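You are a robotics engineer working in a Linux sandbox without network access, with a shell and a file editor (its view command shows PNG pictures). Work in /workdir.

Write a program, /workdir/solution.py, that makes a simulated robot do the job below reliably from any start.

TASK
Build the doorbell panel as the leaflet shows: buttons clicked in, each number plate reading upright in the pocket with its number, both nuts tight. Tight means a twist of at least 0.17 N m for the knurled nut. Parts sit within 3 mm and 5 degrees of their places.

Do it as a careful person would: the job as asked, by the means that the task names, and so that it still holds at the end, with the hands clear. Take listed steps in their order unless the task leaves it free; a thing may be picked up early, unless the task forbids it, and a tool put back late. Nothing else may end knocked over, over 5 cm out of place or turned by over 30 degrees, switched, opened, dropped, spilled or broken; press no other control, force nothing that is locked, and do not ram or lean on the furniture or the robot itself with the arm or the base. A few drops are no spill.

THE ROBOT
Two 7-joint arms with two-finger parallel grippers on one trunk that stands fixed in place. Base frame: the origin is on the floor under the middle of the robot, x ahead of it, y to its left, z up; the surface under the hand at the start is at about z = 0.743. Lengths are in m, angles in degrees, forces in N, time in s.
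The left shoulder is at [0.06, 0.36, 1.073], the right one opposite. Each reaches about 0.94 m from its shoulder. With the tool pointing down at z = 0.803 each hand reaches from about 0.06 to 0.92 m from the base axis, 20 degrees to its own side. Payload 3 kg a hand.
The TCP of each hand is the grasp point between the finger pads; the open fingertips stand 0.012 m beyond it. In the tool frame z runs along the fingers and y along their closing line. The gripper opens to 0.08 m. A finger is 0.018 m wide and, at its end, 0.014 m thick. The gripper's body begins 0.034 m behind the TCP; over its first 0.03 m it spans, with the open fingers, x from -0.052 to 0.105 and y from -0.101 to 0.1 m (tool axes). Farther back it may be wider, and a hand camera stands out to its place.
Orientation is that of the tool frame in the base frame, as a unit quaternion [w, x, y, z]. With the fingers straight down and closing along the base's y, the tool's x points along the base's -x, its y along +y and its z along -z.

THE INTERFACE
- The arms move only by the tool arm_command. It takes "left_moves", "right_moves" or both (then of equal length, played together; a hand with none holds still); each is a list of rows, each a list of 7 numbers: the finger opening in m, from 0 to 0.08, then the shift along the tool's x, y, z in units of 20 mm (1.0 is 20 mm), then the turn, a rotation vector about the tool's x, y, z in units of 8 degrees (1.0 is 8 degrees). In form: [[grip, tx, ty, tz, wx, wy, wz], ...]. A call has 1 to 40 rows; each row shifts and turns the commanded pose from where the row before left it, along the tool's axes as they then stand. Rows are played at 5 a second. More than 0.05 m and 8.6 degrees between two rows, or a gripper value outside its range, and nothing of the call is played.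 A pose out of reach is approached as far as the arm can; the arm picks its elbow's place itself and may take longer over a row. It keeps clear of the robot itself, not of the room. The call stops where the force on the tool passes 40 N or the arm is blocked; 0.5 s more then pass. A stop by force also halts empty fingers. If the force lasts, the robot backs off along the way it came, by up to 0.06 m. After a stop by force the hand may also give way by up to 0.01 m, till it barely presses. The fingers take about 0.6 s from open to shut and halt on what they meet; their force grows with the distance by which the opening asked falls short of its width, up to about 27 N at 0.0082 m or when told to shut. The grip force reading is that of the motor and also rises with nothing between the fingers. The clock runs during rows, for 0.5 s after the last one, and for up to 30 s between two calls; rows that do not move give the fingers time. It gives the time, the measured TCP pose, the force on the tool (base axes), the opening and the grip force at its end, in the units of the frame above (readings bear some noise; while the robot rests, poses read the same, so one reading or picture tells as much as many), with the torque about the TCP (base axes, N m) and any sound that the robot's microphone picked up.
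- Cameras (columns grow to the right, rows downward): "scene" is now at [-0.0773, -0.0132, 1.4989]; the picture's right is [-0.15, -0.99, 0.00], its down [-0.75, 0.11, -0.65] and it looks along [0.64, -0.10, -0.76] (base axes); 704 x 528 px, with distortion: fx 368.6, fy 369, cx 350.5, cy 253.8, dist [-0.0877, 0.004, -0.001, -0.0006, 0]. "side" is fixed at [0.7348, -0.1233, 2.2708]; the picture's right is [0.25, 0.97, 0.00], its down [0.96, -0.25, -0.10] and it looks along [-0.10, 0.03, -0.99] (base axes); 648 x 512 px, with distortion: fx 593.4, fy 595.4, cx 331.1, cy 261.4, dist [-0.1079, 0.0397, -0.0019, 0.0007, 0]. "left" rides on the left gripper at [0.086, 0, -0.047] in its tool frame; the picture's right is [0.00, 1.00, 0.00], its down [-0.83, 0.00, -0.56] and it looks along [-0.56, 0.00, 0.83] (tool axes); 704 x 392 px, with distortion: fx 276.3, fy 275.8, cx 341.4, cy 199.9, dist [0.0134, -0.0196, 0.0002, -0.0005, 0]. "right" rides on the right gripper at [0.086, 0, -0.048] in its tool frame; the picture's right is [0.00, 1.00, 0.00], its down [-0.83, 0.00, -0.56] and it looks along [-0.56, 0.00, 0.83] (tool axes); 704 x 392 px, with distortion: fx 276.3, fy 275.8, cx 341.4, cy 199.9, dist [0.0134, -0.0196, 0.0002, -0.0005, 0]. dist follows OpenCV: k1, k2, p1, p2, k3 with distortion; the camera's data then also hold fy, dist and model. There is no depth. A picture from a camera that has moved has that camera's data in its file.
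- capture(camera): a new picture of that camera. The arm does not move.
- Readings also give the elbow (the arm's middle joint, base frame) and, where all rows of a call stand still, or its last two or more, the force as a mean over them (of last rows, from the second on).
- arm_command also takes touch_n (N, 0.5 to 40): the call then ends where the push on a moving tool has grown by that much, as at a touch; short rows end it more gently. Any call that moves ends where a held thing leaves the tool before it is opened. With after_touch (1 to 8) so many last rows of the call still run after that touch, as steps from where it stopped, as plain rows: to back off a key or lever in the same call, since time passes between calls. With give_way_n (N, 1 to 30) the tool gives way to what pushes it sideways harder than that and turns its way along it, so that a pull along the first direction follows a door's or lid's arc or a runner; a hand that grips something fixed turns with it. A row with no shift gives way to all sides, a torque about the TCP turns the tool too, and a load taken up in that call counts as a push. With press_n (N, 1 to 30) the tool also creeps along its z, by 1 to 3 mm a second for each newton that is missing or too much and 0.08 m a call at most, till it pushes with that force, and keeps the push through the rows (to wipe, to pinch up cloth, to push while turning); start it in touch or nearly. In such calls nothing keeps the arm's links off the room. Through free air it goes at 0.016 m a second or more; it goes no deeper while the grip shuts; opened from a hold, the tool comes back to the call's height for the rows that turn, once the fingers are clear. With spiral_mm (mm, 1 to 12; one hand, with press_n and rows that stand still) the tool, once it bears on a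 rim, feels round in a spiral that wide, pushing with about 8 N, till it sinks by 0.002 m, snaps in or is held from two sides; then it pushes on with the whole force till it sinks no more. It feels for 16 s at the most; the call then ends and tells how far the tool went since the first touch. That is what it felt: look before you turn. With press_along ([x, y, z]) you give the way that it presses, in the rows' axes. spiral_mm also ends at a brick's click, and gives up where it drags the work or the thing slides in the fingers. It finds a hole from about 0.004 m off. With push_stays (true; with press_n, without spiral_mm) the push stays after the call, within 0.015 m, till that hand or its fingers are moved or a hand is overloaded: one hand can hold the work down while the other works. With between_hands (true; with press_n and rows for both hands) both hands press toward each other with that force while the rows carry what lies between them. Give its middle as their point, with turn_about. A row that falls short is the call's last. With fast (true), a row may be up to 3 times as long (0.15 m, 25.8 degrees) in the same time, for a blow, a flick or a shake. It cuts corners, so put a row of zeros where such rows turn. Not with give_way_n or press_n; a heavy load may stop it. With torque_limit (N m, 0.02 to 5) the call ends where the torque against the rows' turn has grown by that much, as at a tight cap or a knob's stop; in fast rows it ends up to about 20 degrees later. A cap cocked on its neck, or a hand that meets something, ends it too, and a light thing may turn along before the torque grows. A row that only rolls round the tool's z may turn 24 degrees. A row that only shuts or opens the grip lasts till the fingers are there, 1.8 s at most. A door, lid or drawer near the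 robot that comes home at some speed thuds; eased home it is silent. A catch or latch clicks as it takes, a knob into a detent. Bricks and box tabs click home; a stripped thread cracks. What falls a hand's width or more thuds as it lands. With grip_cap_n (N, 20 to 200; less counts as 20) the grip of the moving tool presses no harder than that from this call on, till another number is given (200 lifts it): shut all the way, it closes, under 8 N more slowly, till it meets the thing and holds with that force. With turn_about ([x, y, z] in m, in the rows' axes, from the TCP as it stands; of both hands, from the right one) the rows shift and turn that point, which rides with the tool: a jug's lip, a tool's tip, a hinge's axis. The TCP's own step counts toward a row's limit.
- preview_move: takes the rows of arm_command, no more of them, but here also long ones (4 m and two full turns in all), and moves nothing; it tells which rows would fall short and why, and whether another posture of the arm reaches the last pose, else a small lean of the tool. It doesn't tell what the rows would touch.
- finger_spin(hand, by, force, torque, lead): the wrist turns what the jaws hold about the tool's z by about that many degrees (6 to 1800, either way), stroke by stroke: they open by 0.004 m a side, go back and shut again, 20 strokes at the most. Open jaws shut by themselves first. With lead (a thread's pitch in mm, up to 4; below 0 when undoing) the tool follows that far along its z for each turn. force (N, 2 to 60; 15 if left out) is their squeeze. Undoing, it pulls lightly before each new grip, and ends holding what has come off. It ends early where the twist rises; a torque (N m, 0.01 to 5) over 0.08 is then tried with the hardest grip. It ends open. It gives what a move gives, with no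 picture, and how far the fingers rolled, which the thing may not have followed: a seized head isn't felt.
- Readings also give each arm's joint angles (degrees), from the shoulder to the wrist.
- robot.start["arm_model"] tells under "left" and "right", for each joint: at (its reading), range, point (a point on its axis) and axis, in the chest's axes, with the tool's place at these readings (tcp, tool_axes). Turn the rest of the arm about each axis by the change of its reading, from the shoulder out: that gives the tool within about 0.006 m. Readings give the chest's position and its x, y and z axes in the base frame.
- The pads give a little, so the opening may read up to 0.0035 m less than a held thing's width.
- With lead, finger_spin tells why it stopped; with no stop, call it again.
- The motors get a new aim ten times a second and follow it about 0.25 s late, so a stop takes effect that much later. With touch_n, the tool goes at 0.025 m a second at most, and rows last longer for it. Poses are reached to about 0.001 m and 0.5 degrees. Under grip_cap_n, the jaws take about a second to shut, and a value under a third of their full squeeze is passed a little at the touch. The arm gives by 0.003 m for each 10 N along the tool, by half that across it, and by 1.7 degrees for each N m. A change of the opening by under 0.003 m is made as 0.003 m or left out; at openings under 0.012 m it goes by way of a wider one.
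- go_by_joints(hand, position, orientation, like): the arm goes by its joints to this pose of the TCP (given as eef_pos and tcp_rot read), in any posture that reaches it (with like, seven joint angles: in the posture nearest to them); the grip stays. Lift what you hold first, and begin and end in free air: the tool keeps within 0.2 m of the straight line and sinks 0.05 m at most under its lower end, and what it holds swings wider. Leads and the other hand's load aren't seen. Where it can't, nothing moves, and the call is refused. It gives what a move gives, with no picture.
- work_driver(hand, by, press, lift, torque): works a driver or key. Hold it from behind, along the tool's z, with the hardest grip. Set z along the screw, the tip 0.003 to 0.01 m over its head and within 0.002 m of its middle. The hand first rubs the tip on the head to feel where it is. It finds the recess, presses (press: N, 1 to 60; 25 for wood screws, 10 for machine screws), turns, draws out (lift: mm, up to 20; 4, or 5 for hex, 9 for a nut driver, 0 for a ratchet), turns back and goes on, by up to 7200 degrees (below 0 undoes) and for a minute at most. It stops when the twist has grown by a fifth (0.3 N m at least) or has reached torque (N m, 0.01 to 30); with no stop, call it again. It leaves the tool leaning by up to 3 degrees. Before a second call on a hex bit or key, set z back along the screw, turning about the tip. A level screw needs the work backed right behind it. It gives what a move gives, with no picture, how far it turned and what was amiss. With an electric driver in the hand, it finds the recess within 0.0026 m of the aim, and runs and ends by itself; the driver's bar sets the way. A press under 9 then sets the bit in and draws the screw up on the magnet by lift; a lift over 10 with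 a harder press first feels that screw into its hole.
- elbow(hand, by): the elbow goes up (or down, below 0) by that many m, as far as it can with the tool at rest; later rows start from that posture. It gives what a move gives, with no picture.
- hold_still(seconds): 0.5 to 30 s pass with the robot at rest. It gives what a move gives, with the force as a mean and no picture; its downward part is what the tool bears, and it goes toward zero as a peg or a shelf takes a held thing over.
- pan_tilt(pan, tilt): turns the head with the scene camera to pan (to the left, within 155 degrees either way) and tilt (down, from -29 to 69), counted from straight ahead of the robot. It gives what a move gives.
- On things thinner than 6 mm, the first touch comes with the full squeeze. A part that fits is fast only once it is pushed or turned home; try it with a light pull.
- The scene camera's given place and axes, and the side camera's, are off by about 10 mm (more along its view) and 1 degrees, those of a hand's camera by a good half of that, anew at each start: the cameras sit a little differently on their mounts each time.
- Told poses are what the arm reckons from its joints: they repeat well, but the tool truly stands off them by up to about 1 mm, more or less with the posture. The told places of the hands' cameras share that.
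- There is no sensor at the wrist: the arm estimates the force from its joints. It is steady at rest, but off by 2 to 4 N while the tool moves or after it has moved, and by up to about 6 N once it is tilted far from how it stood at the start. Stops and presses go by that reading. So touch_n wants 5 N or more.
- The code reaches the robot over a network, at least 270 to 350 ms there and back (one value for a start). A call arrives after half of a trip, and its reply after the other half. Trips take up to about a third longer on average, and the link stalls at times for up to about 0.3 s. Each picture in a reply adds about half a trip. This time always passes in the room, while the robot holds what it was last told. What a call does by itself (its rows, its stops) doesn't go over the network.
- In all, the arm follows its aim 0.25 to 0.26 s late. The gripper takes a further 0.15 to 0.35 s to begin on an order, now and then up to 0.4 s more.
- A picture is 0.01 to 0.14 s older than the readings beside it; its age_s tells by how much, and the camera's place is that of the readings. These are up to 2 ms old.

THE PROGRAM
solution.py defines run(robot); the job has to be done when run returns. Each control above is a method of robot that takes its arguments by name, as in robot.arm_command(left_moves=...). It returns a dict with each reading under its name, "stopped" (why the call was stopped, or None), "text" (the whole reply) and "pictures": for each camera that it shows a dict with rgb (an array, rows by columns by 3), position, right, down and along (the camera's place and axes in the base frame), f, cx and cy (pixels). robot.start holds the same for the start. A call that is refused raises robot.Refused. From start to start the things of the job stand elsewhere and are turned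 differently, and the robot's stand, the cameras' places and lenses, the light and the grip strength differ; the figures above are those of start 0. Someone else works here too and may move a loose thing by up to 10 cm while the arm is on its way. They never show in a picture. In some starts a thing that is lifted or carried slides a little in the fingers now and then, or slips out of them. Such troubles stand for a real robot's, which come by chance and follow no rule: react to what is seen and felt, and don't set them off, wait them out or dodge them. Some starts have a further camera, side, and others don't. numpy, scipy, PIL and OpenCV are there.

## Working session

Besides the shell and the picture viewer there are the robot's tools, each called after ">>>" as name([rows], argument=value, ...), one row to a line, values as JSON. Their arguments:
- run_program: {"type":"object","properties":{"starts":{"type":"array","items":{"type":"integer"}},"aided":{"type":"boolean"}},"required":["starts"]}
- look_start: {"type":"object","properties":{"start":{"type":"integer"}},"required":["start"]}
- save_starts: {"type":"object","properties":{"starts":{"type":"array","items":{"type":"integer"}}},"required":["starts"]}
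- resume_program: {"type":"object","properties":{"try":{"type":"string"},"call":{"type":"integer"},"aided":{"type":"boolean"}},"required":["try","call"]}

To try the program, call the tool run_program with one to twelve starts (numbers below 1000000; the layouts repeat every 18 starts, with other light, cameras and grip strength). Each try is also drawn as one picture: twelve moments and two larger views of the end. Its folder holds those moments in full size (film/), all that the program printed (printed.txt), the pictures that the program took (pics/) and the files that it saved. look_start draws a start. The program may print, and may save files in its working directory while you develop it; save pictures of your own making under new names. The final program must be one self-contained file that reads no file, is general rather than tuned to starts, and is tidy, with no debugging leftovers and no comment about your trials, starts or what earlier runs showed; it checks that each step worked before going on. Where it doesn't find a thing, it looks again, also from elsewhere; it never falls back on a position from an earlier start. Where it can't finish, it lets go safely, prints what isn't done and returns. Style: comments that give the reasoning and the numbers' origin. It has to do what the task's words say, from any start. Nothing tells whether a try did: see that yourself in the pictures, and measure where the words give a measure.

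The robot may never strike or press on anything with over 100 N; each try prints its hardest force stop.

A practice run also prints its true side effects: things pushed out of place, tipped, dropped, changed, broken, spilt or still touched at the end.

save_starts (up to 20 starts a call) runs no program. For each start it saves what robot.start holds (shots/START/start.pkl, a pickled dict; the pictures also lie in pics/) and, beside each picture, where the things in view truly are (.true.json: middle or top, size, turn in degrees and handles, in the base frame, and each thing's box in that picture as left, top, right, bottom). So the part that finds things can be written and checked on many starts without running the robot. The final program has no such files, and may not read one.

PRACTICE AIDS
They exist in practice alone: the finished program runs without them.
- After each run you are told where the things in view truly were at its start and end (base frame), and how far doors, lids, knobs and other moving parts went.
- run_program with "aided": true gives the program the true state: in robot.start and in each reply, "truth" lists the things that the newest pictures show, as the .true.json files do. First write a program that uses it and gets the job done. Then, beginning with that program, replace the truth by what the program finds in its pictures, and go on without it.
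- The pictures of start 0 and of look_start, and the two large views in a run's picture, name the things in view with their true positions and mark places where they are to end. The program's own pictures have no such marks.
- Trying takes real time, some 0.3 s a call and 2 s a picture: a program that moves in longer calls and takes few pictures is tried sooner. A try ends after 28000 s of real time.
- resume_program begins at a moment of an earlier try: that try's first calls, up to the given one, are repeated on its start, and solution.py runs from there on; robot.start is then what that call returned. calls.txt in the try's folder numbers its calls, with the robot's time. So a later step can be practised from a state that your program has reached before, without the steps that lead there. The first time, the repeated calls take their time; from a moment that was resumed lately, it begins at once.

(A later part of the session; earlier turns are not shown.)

>>> run_program(starts=[85,21,26,35,41,46], aided=true)

```text
start 85: the program ran to its end; ended at 40 s after 21 calls; force stops 0; side effects: none; picture: runs/027_start85/film.png
truly, at the start (base frame, m): round speaker middle [0.265, -0.582, 0.759], turned 74.0 degrees; number plate middle [0.248, -0.892, 0.754], turned 162.0 degrees; number plate middle [0.316, -0.687, 0.759], turned 144.0 degrees; number plate middle [0.422, -0.827, 0.759], turned 84.0 degrees; number plate middle [0.19, -0.657, 0.759], turned 64.0 degrees; number plate middle [0.355, -0.756, 0.759], turned 104.0 degrees; number plate middle [0.174, -0.809, 0.756], turned 7.0 degrees; number plate middle [0.254, -0.738, 0.759], turned 108.0 degrees; number plate middle [0.301, -0.927, 0.756], turned -97.0 degrees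; face plate middle [0.645, -0.254, 0.763], turned -133.0 degrees; bell button middle [0.787, -0.273, 0.76], turned -64.0 degrees; bell button middle [0.837, -0.217, 0.75], turned -43.0 degrees; bell button middle [0.783, -0.429, 0.76], turned 154.0 degrees; bell button middle [0.734, -0.377, 0.76], turned 20.0 degrees; bell button middle [0.837, -0.382, 0.76], turned -171.0 degrees; bell button middle [0.787, -0.322, 0.76], turned 131.0 degrees
truly, at the end (base frame, m): round speaker middle [0.265, -0.582, 0.759], turned 74.0 degrees; number plate middle [0.248, -0.892, 0.754], turned 162.0 degrees; number plate middle [0.316, -0.687, 0.759], turned 144.0 degrees; number plate middle [0.422, -0.827, 0.759], turned 84.0 degrees; number plate middle [0.19, -0.657, 0.759], turned 64.0 degrees; number plate middle [0.355, -0.756, 0.759], turned 104.0 degrees; number plate middle [0.174, -0.809, 0.756], turned 7.0 degrees; number plate middle [0.254, -0.738, 0.759], turned 108.0 degrees; number plate middle [0.301, -0.927, 0.756], turned -97.0 degrees; face plate middle [0.645, -0.254, 0.763], turned -133.0 degrees; bell button middle [0.787, -0.273, 0.76], turned -64.0 degrees; bell button middle [0.837, -0.217, 0.75], turned -43.0 degrees; bell button middle [0.783, -0.429, 0.76], turned 154.0 degrees; bell button middle [0.734, -0.377, 0.76], turned 20.0 degrees; bell button middle [0.837, -0.382, 0.76], turned -171.0 degrees; bell button middle [0.787, -0.322, 0.76], turned 131.0 degrees
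Traceback (most recent call last):
  File "solution.py", line 2220, in run
    _inner_run(_ROBOT)
    ~~~~~~~~~~^^^^^^^^
  File "solution.py", line 2172, in run
    job.set_up()
    ~~~~~~~~~~^^
  File "solution.py", line 1783, in set_up
    arm.ready = self.calibrate(arm)
                ~~~~~~~~~~~~~~^^^^^
  File "solution.py", line 1766, in calibrate
    if look in FAR_LOOKS and len(arm.calibration.sightings) >= 8:
       ^^^^^^^^^^^^^^^^^
ValueError: The truth value of an array with more than one element is ambiguous. Use a.any() or a.all()

real 50 cpu 6 sim 39 calls 21

start 21: the program ran to its end; ended at 36 s after 19 calls; force stops 0; side effects: none; picture: runs/027_start21/film.png
truly, at the start (base frame, m): round speaker middle [0.556, -0.555, 0.743], turned 11.0 degrees; number plate middle [0.736, -0.55, 0.746], turned 179.0 degrees; number plate middle [0.757, -0.326, 0.752], turned -67.0 degrees; number plate middle [0.518, -0.344, 0.752], turned 70.0 degrees; number plate middle [0.677, -0.446, 0.752], turned -132.0 degrees; number plate middle [0.615, -0.463, 0.752], turned 49.0 degrees; number plate middle [0.669, -0.524, 0.751], turned -56.0 degrees; number plate middle [0.589, -0.339, 0.752], turned -18.0 degrees; number plate middle [0.672, -0.385, 0.752], turned -152.0 degrees; face plate middle [0.627, 0.209, 0.756], turned -97.0 degrees; bell button middle [0.803, 0.229, 0.754], turned 165.0 degrees; bell button middle [0.739, 0.211, 0.754], turned -133.0 degrees; bell button middle [0.783, 0.415, 0.745], turned -114.0 degrees; bell button middle [0.806, 0.191, 0.754], turned 42.0 degrees; bell button middle [0.841, 0.193, 0.754], turned -88.0 degrees; bell button middle [0.766, 0.355, 0.743], turned 174.0 degrees
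truly, at the end (base frame, m): round speaker middle [0.556, -0.555, 0.743], turned 11.0 degrees; number plate middle [0.736, -0.55, 0.746], turned 179.0 degrees; number plate middle [0.757, -0.326, 0.752], turned -67.0 degrees; number plate middle [0.518, -0.344, 0.752], turned 70.0 degrees; number plate middle [0.677, -0.446, 0.752], turned -132.0 degrees; number plate middle [0.615, -0.463, 0.752], turned 49.0 degrees; number plate middle [0.669, -0.524, 0.751], turned -56.0 degrees; number plate middle [0.589, -0.339, 0.752], turned -18.0 degrees; number plate middle [0.672, -0.385, 0.752], turned -152.0 degrees; face plate middle [0.627, 0.209, 0.756], turned -97.0 degrees; bell button middle [0.803, 0.229, 0.754], turned 165.0 degrees; bell button middle [0.739, 0.211, 0.754], turned -133.0 degrees; bell button middle [0.783, 0.415, 0.745], turned -114.0 degrees; bell button middle [0.806, 0.191, 0.754], turned 42.0 degrees; bell button middle [0.841, 0.193, 0.754], turned -88.0 degrees; bell button middle [0.766, 0.355, 0.743], turned 174.0 degrees
Traceback (most recent call last):
  File "solution.py", line 2220, in run
    _inner_run(_ROBOT)
    ~~~~~~~~~~^^^^^^^^
  File "solution.py", line 2172, in run
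    job.set_up()
    ~~~~~~~~~~^^
  File "solution.py", line 1783, in set_up
    arm.ready = self.calibrate(arm)
                ~~~~~~~~~~~~~~^^^^^
  File "solution.py", line 1766, in calibrate
    if look in FAR_LOOKS and len(arm.calibration.sightings) >= 8:
       ^^^^^^^^^^^^^^^^^
ValueError: The truth value of an array with more than one element is ambiguous. Use a.any() or a.all()

real 48 cpu 6 sim 36 calls 19

start 26: the program ran to its end; ended at 38 s after 19 calls; force stops 0; side effects: none; picture: runs/027_start26/film.png
truly, at the start (base frame, m): round speaker middle [0.554, -0.151, 0.751], turned -3.0 degrees; number plate middle [0.492, -0.339, 0.751], turned -118.0 degrees; number plate middle [0.562, -0.222, 0.751], turned 146.0 degrees; number plate middle [0.75, -0.247, 0.751], turned 7.0 degrees; number plate middle [0.712, -0.352, 0.748], turned -128.0 degrees; number plate middle [0.762, -0.184, 0.751], turned 71.0 degrees; number plate middle [0.682, -0.169, 0.751], turned -74.0 degrees; number plate middle [0.629, -0.409, 0.742], turned 131.0 degrees; number plate middle [0.776, -0.331, 0.751], turned 72.0 degrees; face plate middle [0.545, 0.375, 0.755], turned -89.0 degrees; bell button middle [0.789, 0.412, 0.742], turned -88.0 degrees; bell button middle [0.695, 0.392, 0.753], turned 92.0 degrees; bell button middle [0.707, 0.326, 0.753], turned -16.0 degrees; bell button middle [0.673, 0.574, 0.744], turned 23.0 degrees; bell button middle [0.727, 0.474, 0.753], turned -24.0 degrees; bell button middle [0.693, 0.467, 0.753], turned -66.0 degrees
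truly, at the end (base frame, m): round speaker middle [0.554, -0.151, 0.751], turned -3.0 degrees; number plate middle [0.492, -0.339, 0.751], turned -118.0 degrees; number plate middle [0.562, -0.222, 0.751], turned 146.0 degrees; number plate middle [0.75, -0.247, 0.751], turned 7.0 degrees; number plate middle [0.712, -0.352, 0.748], turned -128.0 degrees; number plate middle [0.762, -0.184, 0.751], turned 71.0 degrees; number plate middle [0.682, -0.169, 0.751], turned -74.0 degrees; number plate middle [0.629, -0.409, 0.742], turned 131.0 degrees; number plate middle [0.776, -0.331, 0.751], turned 72.0 degrees; face plate middle [0.545, 0.375, 0.755], turned -89.0 degrees; bell button middle [0.789, 0.412, 0.742], turned -88.0 degrees; bell button middle [0.695, 0.392, 0.753], turned 92.0 degrees; bell button middle [0.707, 0.326, 0.753], turned -16.0 degrees; bell button middle [0.673, 0.574, 0.744], turned 23.0 degrees; bell button middle [0.727, 0.474, 0.753], turned -24.0 degrees; bell button middle [0.693, 0.467, 0.753], turned -66.0 degrees
Traceback (most recent call last):
  File "solution.py", line 2220, in run
    _inner_run(_ROBOT)
    ~~~~~~~~~~^^^^^^^^
  File "solution.py", line 2172, in run
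    job.set_up()
    ~~~~~~~~~~^^
  File "solution.py", line 1783, in set_up
    arm.ready = self.calibrate(arm)
                ~~~~~~~~~~~~~~^^^^^
  File "solution.py", line 1766, in calibrate
    if look in FAR_LOOKS and len(arm.calibration.sightings) >= 8:
       ^^^^^^^^^^^^^^^^^
ValueError: The truth value of an array with more than one element is ambiguous. Use a.any() or a.all()

real 51 cpu 6 sim 37 calls 19

start 35: the program ran to its end; ended at 38 s after 20 calls; force stops 0; side effects: none; picture: runs/027_start35/film.png
truly, at the start (base frame, m): round speaker middle [0.575, -0.484, 0.743], turned -30.0 degrees; number plate middle [0.462, -0.386, 0.752], turned 97.0 degrees; number plate middle [0.703, -0.421, 0.751], turned -66.0 degrees; number plate middle [0.717, -0.337, 0.752], turned 132.0 degrees; number plate middle [0.54, -0.214, 0.752], turned 123.0 degrees; number plate middle [0.641, -0.335, 0.752], turned 18.0 degrees; number plate middle [0.723, -0.22, 0.752], turned -145.0 degrees; number plate middle [0.478, -0.285, 0.752], turned 102.0 degrees; number plate middle [0.629, -0.208, 0.752], turned 61.0 degrees; face plate middle [0.483, 0.29, 0.756], turned -87.0 degrees; bell button middle [0.635, 0.382, 0.754], turned 34.0 degrees; bell button middle [0.686, 0.428, 0.754], turned 2.0 degrees; bell button middle [0.704, 0.308, 0.754], turned 97.0 degrees; bell button middle [0.674, 0.479, 0.745], turned 57.0 degrees; bell button middle [0.654, 0.439, 0.754], turned -157.0 degrees; bell button middle [0.593, 0.386, 0.754], turned -33.0 degrees
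truly, at the end (base frame, m): round speaker middle [0.575, -0.484, 0.743], turned -30.0 degrees; number plate middle [0.462, -0.386, 0.752], turned 97.0 degrees; number plate middle [0.703, -0.421, 0.751], turned -66.0 degrees; number plate middle [0.717, -0.337, 0.752], turned 132.0 degrees; number plate middle [0.54, -0.214, 0.752], turned 123.0 degrees; number plate middle [0.641, -0.335, 0.752], turned 18.0 degrees; number plate middle [0.723, -0.22, 0.752], turned -145.0 degrees; number plate middle [0.478, -0.285, 0.752], turned 102.0 degrees; number plate middle [0.629, -0.208, 0.752], turned 61.0 degrees; face plate middle [0.483, 0.29, 0.756], turned -87.0 degrees; bell button middle [0.635, 0.382, 0.754], turned 34.0 degrees; bell button middle [0.686, 0.428, 0.754], turned 2.0 degrees; bell button middle [0.704, 0.308, 0.754], turned 97.0 degrees; bell button middle [0.674, 0.479, 0.745], turned 57.0 degrees; bell button middle [0.654, 0.439, 0.754], turned -157.0 degrees; bell button middle [0.593, 0.386, 0.754], turned -33.0 degrees
Traceback (most recent call last):
  File "solution.py", line 2220, in run
    _inner_run(_ROBOT)
    ~~~~~~~~~~^^^^^^^^
  File "solution.py", line 2172, in run
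    job.set_up()
    ~~~~~~~~~~^^
  File "solution.py", line 1783, in set_up
    arm.ready = self.calibrate(arm)
                ~~~~~~~~~~~~~~^^^^^
  File "solution.py", line 1766, in calibrate
    if look in FAR_LOOKS and len(arm.calibration.sightings) >= 8:
       ^^^^^^^^^^^^^^^^^
ValueError: The truth value of an array with more than one element is ambiguous. Use a.any() or a.all()

real 48 cpu 6 sim 38 calls 20

start 41: the program ran to its end; ended at 39 s after 20 calls; force stops 0; side effects: none; picture: runs/027_start41/film.png
truly, at the start (base frame, m): round speaker middle [0.612, -0.441, 0.755], turned 153.0 degrees; number plate middle [0.652, -0.302, 0.764], turned 172.0 degrees; number plate middle [0.542, -0.321, 0.764], turned 163.0 degrees; number plate middle [0.811, -0.23, 0.764], turned -156.0 degrees; number plate middle [0.762, -0.359, 0.764], turned -132.0 degrees; number plate middle [0.518, -0.173, 0.764], turned -79.0 degrees; number plate middle [0.796, -0.143, 0.764], turned -135.0 degrees; number plate middle [0.549, -0.257, 0.764], turned -89.0 degrees; number plate middle [0.677, -0.21, 0.764], turned 64.0 degrees; face plate middle [0.526, 0.336, 0.768], turned -84.0 degrees; bell button middle [0.704, 0.414, 0.765], turned 99.0 degrees; bell button middle [0.703, 0.373, 0.765], turned 89.0 degrees; bell button middle [0.71, 0.31, 0.765], turned 29.0 degrees; bell button middle [0.757, 0.309, 0.765], turned -108.0 degrees; bell button middle [0.631, 0.463, 0.765], turned 95.0 degrees; bell button middle [0.741, 0.424, 0.765], turned 36.0 degrees
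truly, at the end (base frame, m): round speaker middle [0.612, -0.441, 0.755], turned 153.0 degrees; number plate middle [0.652, -0.302, 0.764], turned 172.0 degrees; number plate middle [0.542, -0.321, 0.764], turned 163.0 degrees; number plate middle [0.811, -0.23, 0.764], turned -156.0 degrees; number plate middle [0.762, -0.359, 0.764], turned -132.0 degrees; number plate middle [0.518, -0.173, 0.764], turned -79.0 degrees; number plate middle [0.796, -0.143, 0.764], turned -135.0 degrees; number plate middle [0.549, -0.257, 0.764], turned -89.0 degrees; number plate middle [0.677, -0.21, 0.764], turned 64.0 degrees; face plate middle [0.526, 0.336, 0.768], turned -84.0 degrees; bell button middle [0.704, 0.414, 0.765], turned 99.0 degrees; bell button middle [0.703, 0.373, 0.765], turned 89.0 degrees; bell button middle [0.71, 0.31, 0.765], turned 29.0 degrees; bell button middle [0.757, 0.309, 0.765], turned -108.0 degrees; bell button middle [0.631, 0.463, 0.765], turned 95.0 degrees; bell button middle [0.741, 0.424, 0.765], turned 36.0 degrees
Traceback (most recent call last):
  File "solution.py", line 2220, in run
    _inner_run(_ROBOT)
    ~~~~~~~~~~^^^^^^^^
  File "solution.py", line 2172, in run
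    job.set_up()
    ~~~~~~~~~~^^
  File "solution.py", line 1783, in set_up
    arm.ready = self.calibrate(arm)
                ~~~~~~~~~~~~~~^^^^^
  File "solution.py", line 1766, in calibrate
    if look in FAR_LOOKS and len(arm.calibration.sightings) >= 8:
       ^^^^^^^^^^^^^^^^^
ValueError: The truth value of an array with more than one element is ambiguous. Use a.any() or a.all()

real 48 cpu 6 sim 38 calls 20

start 46: the program ran to its end; ended at 38 s after 19 calls; force stops 0; side effects: none; picture: runs/027_start46/film.png
truly, at the start (base frame, m): round speaker middle [0.586, -0.277, 0.76], turned -157.0 degrees; number plate middle [0.784, -0.362, 0.76], turned 14.0 degrees; number plate middle [0.66, -0.217, 0.76], turned -80.0 degrees; number plate middle [0.732, -0.356, 0.76], turned 103.0 degrees; number plate middle [0.526, -0.33, 0.76], turned 9.0 degrees; number plate middle [0.534, -0.21, 0.76], turned -95.0 degrees; number plate middle [0.728, -0.219, 0.76], turned 22.0 degrees; number plate middle [0.613, -0.368, 0.76], turned 126.0 degrees; number plate middle [0.753, -0.444, 0.751], turned -53.0 degrees; face plate middle [0.528, 0.308, 0.764], turned -83.0 degrees; bell button middle [0.638, 0.452, 0.762], turned 179.0 degrees; bell button middle [0.639, 0.334, 0.762], turned 4.0 degrees; bell button middle [0.698, 0.492, 0.753], turned 150.0 degrees; bell button middle [0.783, 0.29, 0.751], turned -86.0 degrees; bell button middle [0.704, 0.357, 0.762], turned -104.0 degrees; bell button middle [0.729, 0.457, 0.762], turned -67.0 degrees
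truly, at the end (base frame, m): round speaker middle [0.586, -0.277, 0.76], turned -157.0 degrees; number plate middle [0.784, -0.362, 0.76], turned 14.0 degrees; number plate middle [0.66, -0.217, 0.76], turned -80.0 degrees; number plate middle [0.732, -0.356, 0.76], turned 103.0 degrees; number plate middle [0.526, -0.33, 0.76], turned 9.0 degrees; number plate middle [0.534, -0.21, 0.76], turned -95.0 degrees; number plate middle [0.728, -0.219, 0.76], turned 22.0 degrees; number plate middle [0.613, -0.368, 0.76], turned 126.0 degrees; number plate middle [0.753, -0.444, 0.751], turned -53.0 degrees; face plate middle [0.528, 0.308, 0.764], turned -83.0 degrees; bell button middle [0.638, 0.452, 0.762], turned 179.0 degrees; bell button middle [0.639, 0.334, 0.762], turned 4.0 degrees; bell button middle [0.698, 0.492, 0.753], turned 150.0 degrees; bell button middle [0.783, 0.29, 0.751], turned -86.0 degrees; bell button middle [0.704, 0.357, 0.762], turned -104.0 degrees; bell button middle [0.729, 0.457, 0.762], turned -67.0 degrees
Traceback (most recent call last):
  File "solution.py", line 2220, in run
    _inner_run(_ROBOT)
    ~~~~~~~~~~^^^^^^^^
  File "solution.py", line 2172, in run
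    job.set_up()
    ~~~~~~~~~~^^
  File "solution.py", line 1783, in set_up
    arm.ready = self.calibrate(arm)
                ~~~~~~~~~~~~~~^^^^^
  File "solution.py", line 1766, in calibrate
    if look in FAR_LOOKS and len(arm.calibration.sightings) >= 8:
       ^^^^^^^^^^^^^^^^^
ValueError: The truth value of an array with more than one element is ambiguous. Use a.any() or a.all()

real 44 cpu 6 sim 38 calls 19
```

```bash
cd /workdir && ls && grep -n "FAR_LOOKS" -r src && sed -n '/def calibrate/,/^    def [a-z_]*(self/p' src/60_job.py
```

```text
dev
pics
runs
shots
solution.py
src
start0
tmp
src/60_job.py:27:FAR_LOOKS = [(AMID_DIGITS, distance, side * yaw, pitch, 0) for side in (1, -1)
src/60_job.py:75:        for look in CALIBRATION_LOOKS + FAR_LOOKS:
src/60_job.py:76:            if look in FAR_LOOKS and len(arm.calibration.sightings) >= 8:
    def calibrate(self, arm):
        """Tells whether the arm got enough looks at the panel to work with."""
        if any(arm.viewpoint(*look) is None for look in PANEL_LOOKS):
            return False
        for look in CALIBRATION_LOOKS + FAR_LOOKS:
            if look in FAR_LOOKS and len(arm.calibration.sightings) >= 8:
                break
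            view = self.look_at(arm, *look)
            if view and arm.calibration.add(view):
                self.room.margin = 15 * MM
        log('calibrated', arm.side, len(arm.calibration.sightings), arm.calibration.values * 1000) #dev
        return len(arm.calibration.sightings) >= 5

    def set_up(self):
```

```bash
cd /workdir && wc -l src/* && cat src/60_job.py | sed -n 1,330p
```

```text
   166 src/10_geometry.py
   233 src/20_view.py
    76 src/22_colour.py
    62 src/25_calibration.py
   156 src/30_shapes.py
    36 src/32_fit.py
   169 src/34_find.py
   102 src/36_bench.py
   171 src/40_arm.py
   314 src/45_motion.py
   193 src/50_plan.py
   490 src/60_job.py
  2168 total
# ======================================================================================
# The job
# ======================================================================================

def seat_at(shape, place, floor=FLOOR):
    return pose([*place, floor + shape.height / 2])


FACE_TOP = 2.5 * MM
# In the leaflet's order: the kind of part, and its pose once it is fitted.
STEPS = ([(SPEAKER, seat_at(SPEAKER, SPEAKER_WELL))]
         + [(BUTTON, seat_at(BUTTON, socket)) for socket in SOCKETS]
         + [(plate, seat_at(plate, pocket)) for plate, pocket in zip(PLATES, POCKETS)]
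         + [(FACE_PLATE, seat_at(FACE_PLATE, (0, 0), 0))]
         + [(NUT, seat_at(NUT, stud, FACE_TOP)) for stud in STUDS])

# The looks at the panel: target, distance, yaw, pitch, roll. All five vary, so that an error
# in the camera's mount can't pass for one in the panel's place.
AMID_DIGITS = 25 * MM * X
PANEL_LOOKS = [(AMID_DIGITS, 0.24, 0, 20, 0), (AMID_DIGITS, 0.17, 0, 15, 0)]
CALIBRATION_LOOKS = PANEL_LOOKS + [
    (AMID_DIGITS, 0.17, -45, 5, 20), (AMID_DIGITS, 0.14, -90, 10, 0), (AMID_DIGITS, 0.20, -90, 35, 0),
    (AMID_DIGITS, 0.17, 0, 40, -20), (AMID_DIGITS, 0.17, 45, 5, -20), (AMID_DIGITS, 0.14, 90, 10, 0),
    (AMID_DIGITS, 0.20, 90, 35, 0), (-0.16 * X, 0.20, 0, 15, 0), (AMID_DIGITS, 0.13, 0, 10, 0),
    (0.20 * X, 0.20, 0, 15, 0)]
# For an arm that stands far off: with the camera on the hand's far side, it still looks down.
FAR_LOOKS = [(AMID_DIGITS, distance, side * yaw, pitch, 0) for side in (1, -1)
             for distance, yaw, pitch in ((0.15, 120, 20), (0.2, 140, 30), (0.17, 170, 40))]
SURVEY = np.array([(side * x, way * y + 0.02, MAT_Z) for side in (1, -1)
                   for x, way in ((0.25, 1), (0.45, -1)) for y in (-0.15, 0, 0.15)])
FEEL_SPEED = 0.012  # m/s: the arm stops 0.25 s late, which then adds under 10 N
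TOUCH, FIRM_TOUCH = 6, 10  # above the 2 to 4 N by which the force reading is off
CLICK_FORCES = 15, 24, 32  # push fits take 5 to about 25 N
CLICK_TRAVEL = 1.7 * MM  # a button rests this far from its seat till it clicks
THREAD_START = 7 * MM  # a nut slides down its stud till it is this far from its seat
TIGHT = 0.17 + 0.10  # N m: what is asked, and what the torque reading is off by


def jiggle():
    """Rows that go twice round the 1.2 mm of play on the studs, with some yaw, and end where they began."""
    phase = np.linspace(0, 4 * np.pi, 17)
    way = np.c_[np.cos(phase), np.sin(phase), np.zeros((17, 3)), np.sin(1.5 * phase)] * np.sin(phase / 4)[:, None]
    return np.diff(way * np.repeat([1.8 / 20, 0.7 / 8], 3), axis=0)


class Job:
    def __init__(self, robot):
        self.robot, self.room = robot, Room()
        self.inventory = Inventory(self.room)
        self.arms = []  # those that are calibrated
        self.troubles = 0  # in the present step
        self.pusher = None  # the arm that may have shifted the panel since it was last measured

    # ---- Getting to know the bench ----

    def find_panel(self):
        """The panel's rough pose in the base frame."""
        ahead = shift(0.45, 0, PANEL_HEIGHT_GUESS) @ turn(Z, -90)
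        pictures = self.robot.start["pictures"]
        for pan in (0, 35, -35, None):
            score, panel = max((match_panel(View(picture), ahead, 0.95, np.arange(-90, 91, 6), 5 * MM)
                                for picture in pictures.values()), key=lambda match: match[0])
            log('panel', score) #dev
            if score > 0.47:
                return panel
            if pan is not None:
                self.robot.pan_tilt(pan=pan, tilt=50)
                pictures = self.robot.capture(camera="scene")["pictures"]
        raise Trouble("the back panel is nowhere to be seen")

    def calibrate(self, arm):
        """Tells whether the arm got enough looks at the panel to work with."""
        if any(arm.viewpoint(*look) is None for look in PANEL_LOOKS):
            return False
        for look in CALIBRATION_LOOKS + FAR_LOOKS:
            if look in FAR_LOOKS and len(arm.calibration.sightings) >= 8:
                break
            view = self.look_at(arm, *look)
            if view and arm.calibration.add(view):
                self.room.margin = 15 * MM
        log('calibrated', arm.side, len(arm.calibration.sightings), arm.calibration.values * 1000) #dev
        return len(arm.calibration.sightings) >= 5

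    def set_up(self):
        panel = self.find_panel()
        arms = sorted((Arm(self.robot, side, self.room, panel) for side in ("left", "right")),
                      key=lambda arm: length(arm.shoulder))
        arms[0].other, arms[1].other = arms[1], arms[0]
        for arm in arms:
            arm.calibration = Calibration(arms[0].panel)
            for each in arms:
                each.choose_rest()
            arm.ready = self.calibrate(arm)
            if arm.ready:
                self.arms.append(arm)
                if self.room.leaflet is None:
                    views = [self.look_at(arm, (x, 0.17, 0), 0.3, 0, -10) for x in (-0.08, 0.08)]
                    self.room.leaflet = find_leaflet(views) if all(views) else None
                    log('leaflet', self.room.leaflet is not None and self.room.leaflet[:2, [3, 0]].T.ravel()) #dev
            arm.calibration.sightings = []
        if not self.arms:
            raise Trouble("neither arm gets a good look at the panel")
        self.inventory.search(self.survey(SURVEY if self.arms[-1].side == "right" else np.roll(SURVEY, 6, 0)), BENCH)

    @staticmethod
    def look_at(arm, target, *how):
        """A picture of the target, or None if the arm can't get a view of it."""
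        goal = arm.viewpoint(target, *how)
        if goal is None:
            return None
        arm.grip = OPEN
        try:
            arm.travel(goal)
        except Trouble as trouble:
            log('look_at', trouble) #dev
            return None
        return arm.look()

    def nearest_first(self, place):
        return sorted(self.arms, key=lambda arm: length(arm.shoulder - place))

    def survey(self, targets, yaw=0):
        views = []
        for target in targets:
            arm = self.nearest_first(target)[0]
            views.append(self.look_at(arm, target, 0.25, yaw, 20))
        return list(filter(None, views))

    def hunt(self, shape, near, rounds):
        """Looks for lost parts: around a place first, then everywhere, then from other sides."""
        x, y = grid(np.arange(-0.45, 0.46, 0.18), [-0.14, 0.01, 0.16])
        targets = np.c_[x, y, 0 * x + MAT_Z]
        groups = np.split(targets[np.argsort(length(targets - near))], 6)
        for yaw, group in itertools.islice(itertools.product((0, 50, -50), groups), rounds):
            if self.inventory.missing(shape):
                views = self.survey(group, yaw)
                keep('hunt', Part(shape, pose(near)), views) #dev
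                self.inventory.search(views, [group.min(0)[:2] - 0.15, group.max(0)[:2] + 0.15])

    def track_panel(self, arm):
        """Measures the panel anew by its outline, or by that of the face plate on it."""
        views = list(filter(None, [self.look_at(arm, *look) for look in PANEL_LOOKS]))
        cover = shift(z=FACE_TOP * any(part.shape is FACE_PLATE for part in self.inventory.fitted))
        if views:
            frame = refine(BACK_PANEL, cover @ self.inventory.panel, views, LEVEL, (8, 4, 2.5, 1.5))
            self.inventory.move_panel(shift(z=-frame[2, 3]) @ frame)
            log('PANEL', difference(np.eye(4), frame) * [1000, 1000, 1000, 57, 57, 57]); keep('panel', Part(FACE_PLATE, frame), views) #dev
        self.pusher = None

    # ---- Taking a part ----

    def inspect(self, arm, part):
        """Measures the part and its neighbours from close by; after a trouble, from another side."""
        shape, views, surface = part.shape, [], functools.partial(self.inventory.surface, skip=part)
        distance = 0.22 if shape is FACE_PLATE else 0.15
        yaw = arm.easy_heading(part.place) + (0, 25, -25)[self.troubles % 3]
        for turned, pitch, roll in ((0, 15, -20), (0, 15, 20), (-70, -5, 0), (70, -5, 0)):
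            views += filter(None, [self.look_at(arm, part.place, distance, yaw + turned, pitch, roll)])
            for view, other in itertools.product(views[-1:], self.inventory.fitted):
                view.blank(other)
            if len(views) > 1:
                part.frame = locate(shape, part.place, views, surface, 2 if len(views) < 3 else 4)
                goodness = quality(shape, part.frame, views)
                log('inspect', shape.name, len(views), (part.place * 1000).round(1), 'tilt %.0f q %.2f' % (part.tilt, goodness), locate.fits) #dev
                if goodness < POSSIBLE_FIT / 2 or (goodness > SURE_FIT and part.tilt < 1):
                    break
        keep('inspect', part, views) #dev
        if len(views) < 2:
            raise Trouble(f"the {arm.side} arm gets no look at the {shape.name}")
        if min(quality(shape, part.frame, each) for each in (views, views[-2:])) < GOOD_FIT:
            self.inventory.loose.remove(part)
            self.inventory.refuted.append(part)
            raise Trouble(f"the {shape.name} isn't where it was")
        if shape in PLATES:
            reading = legibility(part.frame, views)
            log('legibility', reading) #dev
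            part.frame = part.frame @ turn(Z, 180 * (reading < 0))
            if part.tilt < 3 and abs(reading) < 0.25 - 0.1 * self.troubles:
                raise Trouble(f"the label of {shape.name} can't be read")
        self.inventory.update_around(part, views)

    def choose_move(self, arms, part, seat):
        """The move that brings the part on, or None. Without a seat it goes to a free place."""
        # The hand leans at the seat only where setting the part down for another grasp hasn't helped.
        all_leans = [[0], [-12, 12], [-22, 22]] if part.carries else [[0]]
        for leans, arm in itertools.product(all_leans, arms if seat is not None else []):
            # With the elbow nearly straight, a spinning hand wanders off the nut.
            if part.shape is not NUT or arm.strain(seat[:3, 3]) < 0.055 or arm is self.nearest_first(seat[:3, 3])[0]:
                move = direct_move(arm, self.inventory, part, seat, leans)
                if move:
                    return move
        return min(filter(None, (staging_move(arm, self.inventory, part) for arm in arms)),
                   key=lambda move: move.cost, default=None)

    def pick(self, part, move):
        arm, shape = move.arm, part.shape
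        arm.grip = move.opening
        part.failed_grasps.append(move.grasp)  # unless the arm gets there
        arm.travel(move.grasp @ shift(z=-APPROACH), move.grasp)
        part.failed_grasps.pop()
        # Someone may have moved it meanwhile. Poor light mustn't stop the job, so the test eases.
        last, easing = [arm.look()], 0.15 * part.troubles
        edges, colours = edge_match(shape, part.frame[None], last)[0], colour_match(shape, part.frame[None], last)[0][0]
        log('last look edge %.2f colour %.2f' % (edges, colours)); keep('last', part, last) #dev
        if edges < (0.25 if shape is FACE_PLATE else 0.4) - easing or colours < -easing:
            raise Trouble(f"the {shape.name} has been moved")
        for force in (TOUCH + 2, FIRM_TOUCH):
            if not arm.glide(move.grasp, touch_n=force):
                break
        log('at grasp', difference(move.grasp, arm.tool)[:3] * 1000, force) #dev
        if apart(arm.tool, move.grasp)[0] > 2.5 * MM:
            raise Trouble(f"the fingers met something on their way to the {shape.name}")
        part.held = squared(shape, inverse(arm.tool) @ part.frame)
        arm.set_grip(0)
        # The pads give by up to 3.5 mm. For setting the part down again, any hold on it will do.
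        gap, width = arm.read("finger_gap"), shape.sides[0][1] * MM
        if gap < EMPTY_GAP or (move.direct and not -6 * MM < gap - width < 4 * MM):
            arm.set_grip(move.opening)
            raise Trouble(f"the fingers didn't close on the {shape.name}")
        self.inventory.loose.remove(part)
        arm.part = part
        arm.rise(0.02)
        chaos(self, arm, move) #dev

    # ---- Letting go of it ----

    @staticmethod
    def release(arm, spare):
        arm.part = None
        arm.set_grip(arm.read("finger_gap") + spare)

    def set_down(self, arm):
        part = arm.part
        goal = set_down_pose(arm, self.inventory, part, part.held)[0]
        if goal is None:
            raise Trouble(f"there is no place to set the {part.shape.name} down")
        log('set down', goal[:3, 3], 'heading %.0f tilt %.0f' % (heading(goal), angle_between((goal @ part.held)[:3, 2], Z))) #dev
        arm.travel(shift(z=0.015) @ goal, goal)
        arm.glide(goal, touch_n=TOUCH + 2)
        keep('down', part, [arm.look()], part.held) #dev
        self.release(arm, 14 * MM)
        self.inventory.loose.append(part)
        part.carries, part.failed_grasps = part.carries + 1, []
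        arm.rise(0.03)

    @staticmethod
    def measure_slip(arm):
        """Finds by a picture how far the held part has slid down or tilted in the fingers."""
        part, slips, views = arm.part, np.arange(-4, 10.1, 0.5) * MM, [arm.look()]
        slip = slips[np.argmax(likeness(part.shape, shift(z=-slips) @ part.frame, views))]
        frame = shift(z=-slip) @ part.frame
        if part.shape is FACE_PLATE:
            frame = refine(FACE_PLATE, frame, views, ANY_WAY, (8, 6, 4, 2.5, 1.5))
        log('SLIP', slip * 1000, difference(part.frame, frame) * [1000, 1000, 1000, 57, 57, 57]); keep('hover', part, views, part.held) #dev
        distance, angle = apart(part.frame, frame)
        if distance > 1.6 * MM or angle > 0.5:
            part.held = inverse(arm.tool) @ frame

    def insert(self, arm, seat):
        """Lowers the held part into its seat, feeling for the opening if it meets the rim."""
        part, shape = arm.part, arm.part.shape
        goal = seat_pose(arm, self.inventory, part, part.held, seat)
        if goal is None:
            raise Trouble(f"the seat of the {shape.name} is out of reach")
        seat = goal @ part.held
        # Heights over the seat: of the first contact, and of where its own weight takes the part.
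        entry = {FACE_PLATE: STUD_TOP, NUT: STUD_TOP - FACE_TOP}.get(shape, -FLOOR)
        stop = {BUTTON: CLICK_TRAVEL, NUT: THREAD_START}.get(shape, 0)

        def tool_at(height):
            return shift(z=height) @ seat @ inverse(part.held)

        def above(height):
            return part.place[2] - seat[2, 3] > height

        def lower(force):
            arm.glide(tool_at(entry + 0.01))
            arm.glide(tool_at(stop - 3 * MM), FEEL_SPEED, touch_n=force)
            log('inserted', shape.name, 'short %.1f' % ((part.place[2] - seat[2, 3] - stop) * 1000), difference(goal, arm.tool)[:2] * 1000) #dev

        arm.travel(tool_at(entry + 0.025), goal)
        if shape is FACE_PLATE:
            self.measure_slip(arm)
        lower(FIRM_TOUCH if shape is FACE_PLATE else TOUCH)
        if above(stop + 2.5 * MM):
            arm.glide(tool_at(entry + 0.012))
            self.measure_slip(arm)
            lower(FIRM_TOUCH)
        for width in (1.5, 3.5, 1.5, 3.5):
            if above(stop + 2.5 * MM):
                self.pusher, down = arm, (-arm.tool[2, :3]).tolist()
                if above(entry - 4 * MM):
                    arm.send(np.zeros((3, 6)), press_n=FIRM_TOUCH, press_along=down, spiral_mm=width)
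                else:  # on the studs, but caught on a number plate that sits to one side of its pocket
                    arm.send(jiggle(), press_n=TOUCH + 2, press_along=down)
                    width = 0 #dev
                log('spiral', width, 'short %.1f' % ((part.place[2] - seat[2, 3] - stop) * 1000), difference(goal, arm.tool)[:2] * 1000) #dev
        if above(stop + 2.5 * MM):
            keep('stuck', part, [arm.look()], part.held) #dev
            raise Trouble(f"the {shape.name} doesn't go into its place")

    # ---- Making sure that it sits ----

    @staticmethod
    def feel_top(arm, top, force, opening=0.0):
        """Pushes on a top with the fingertips. Returns how much higher than expected it is."""
        goal = pose(top, arm.aimed[:3, :3]) @ shift(z=-TIP)
        goal = shift(z=FINGER_HALF_WIDTH * abs(goal[2, 0])) @ goal  # leaning fingers touch with an edge
        if arm.grip != opening:
            arm.rise(goal[2, 3] + 0.01 - arm.aimed[2, 3])
            arm.set_grip(opening)
            arm.glide(shift(z=9 * MM) @ goal)
        # The arm gives by 0.3 mm for each newton.
        arm.glide(shift(z=-3 * MM - 0.35 * MM * force) @ goal, FEEL_SPEED, touch_n=force)
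        log('top', force, difference(goal, arm.tool)[:3] * 1000, arm.reading.get("heard")) #dev
        return arm.tool[2, 3] - goal[2, 3]

    def press_home(self, arm, part, seat):
        """Tells whether the part's top ends at the right height."""
        shape = part.shape
        top = placed(seat, [[*shape.handle[:2], shape.height / 2]])[0]
        proud = self.feel_top(arm, top, TOUCH)
        if proud > 2 * MM:
            proud = self.feel_top(arm, top, FIRM_TOUCH)
        for force in CLICK_FORCES:
            if shape is BUTTON and -2.5 * MM < proud < 4 * MM and arm.sounds[-1:] != ["snap"]:
                proud = self.feel_top(arm, top, force)
        if shape is BUTTON:
            return arm.sounds[-1:] == ["snap"] or -2.5 * MM < proud < MM
        return -2.5 * MM < proud < 2 * MM
```

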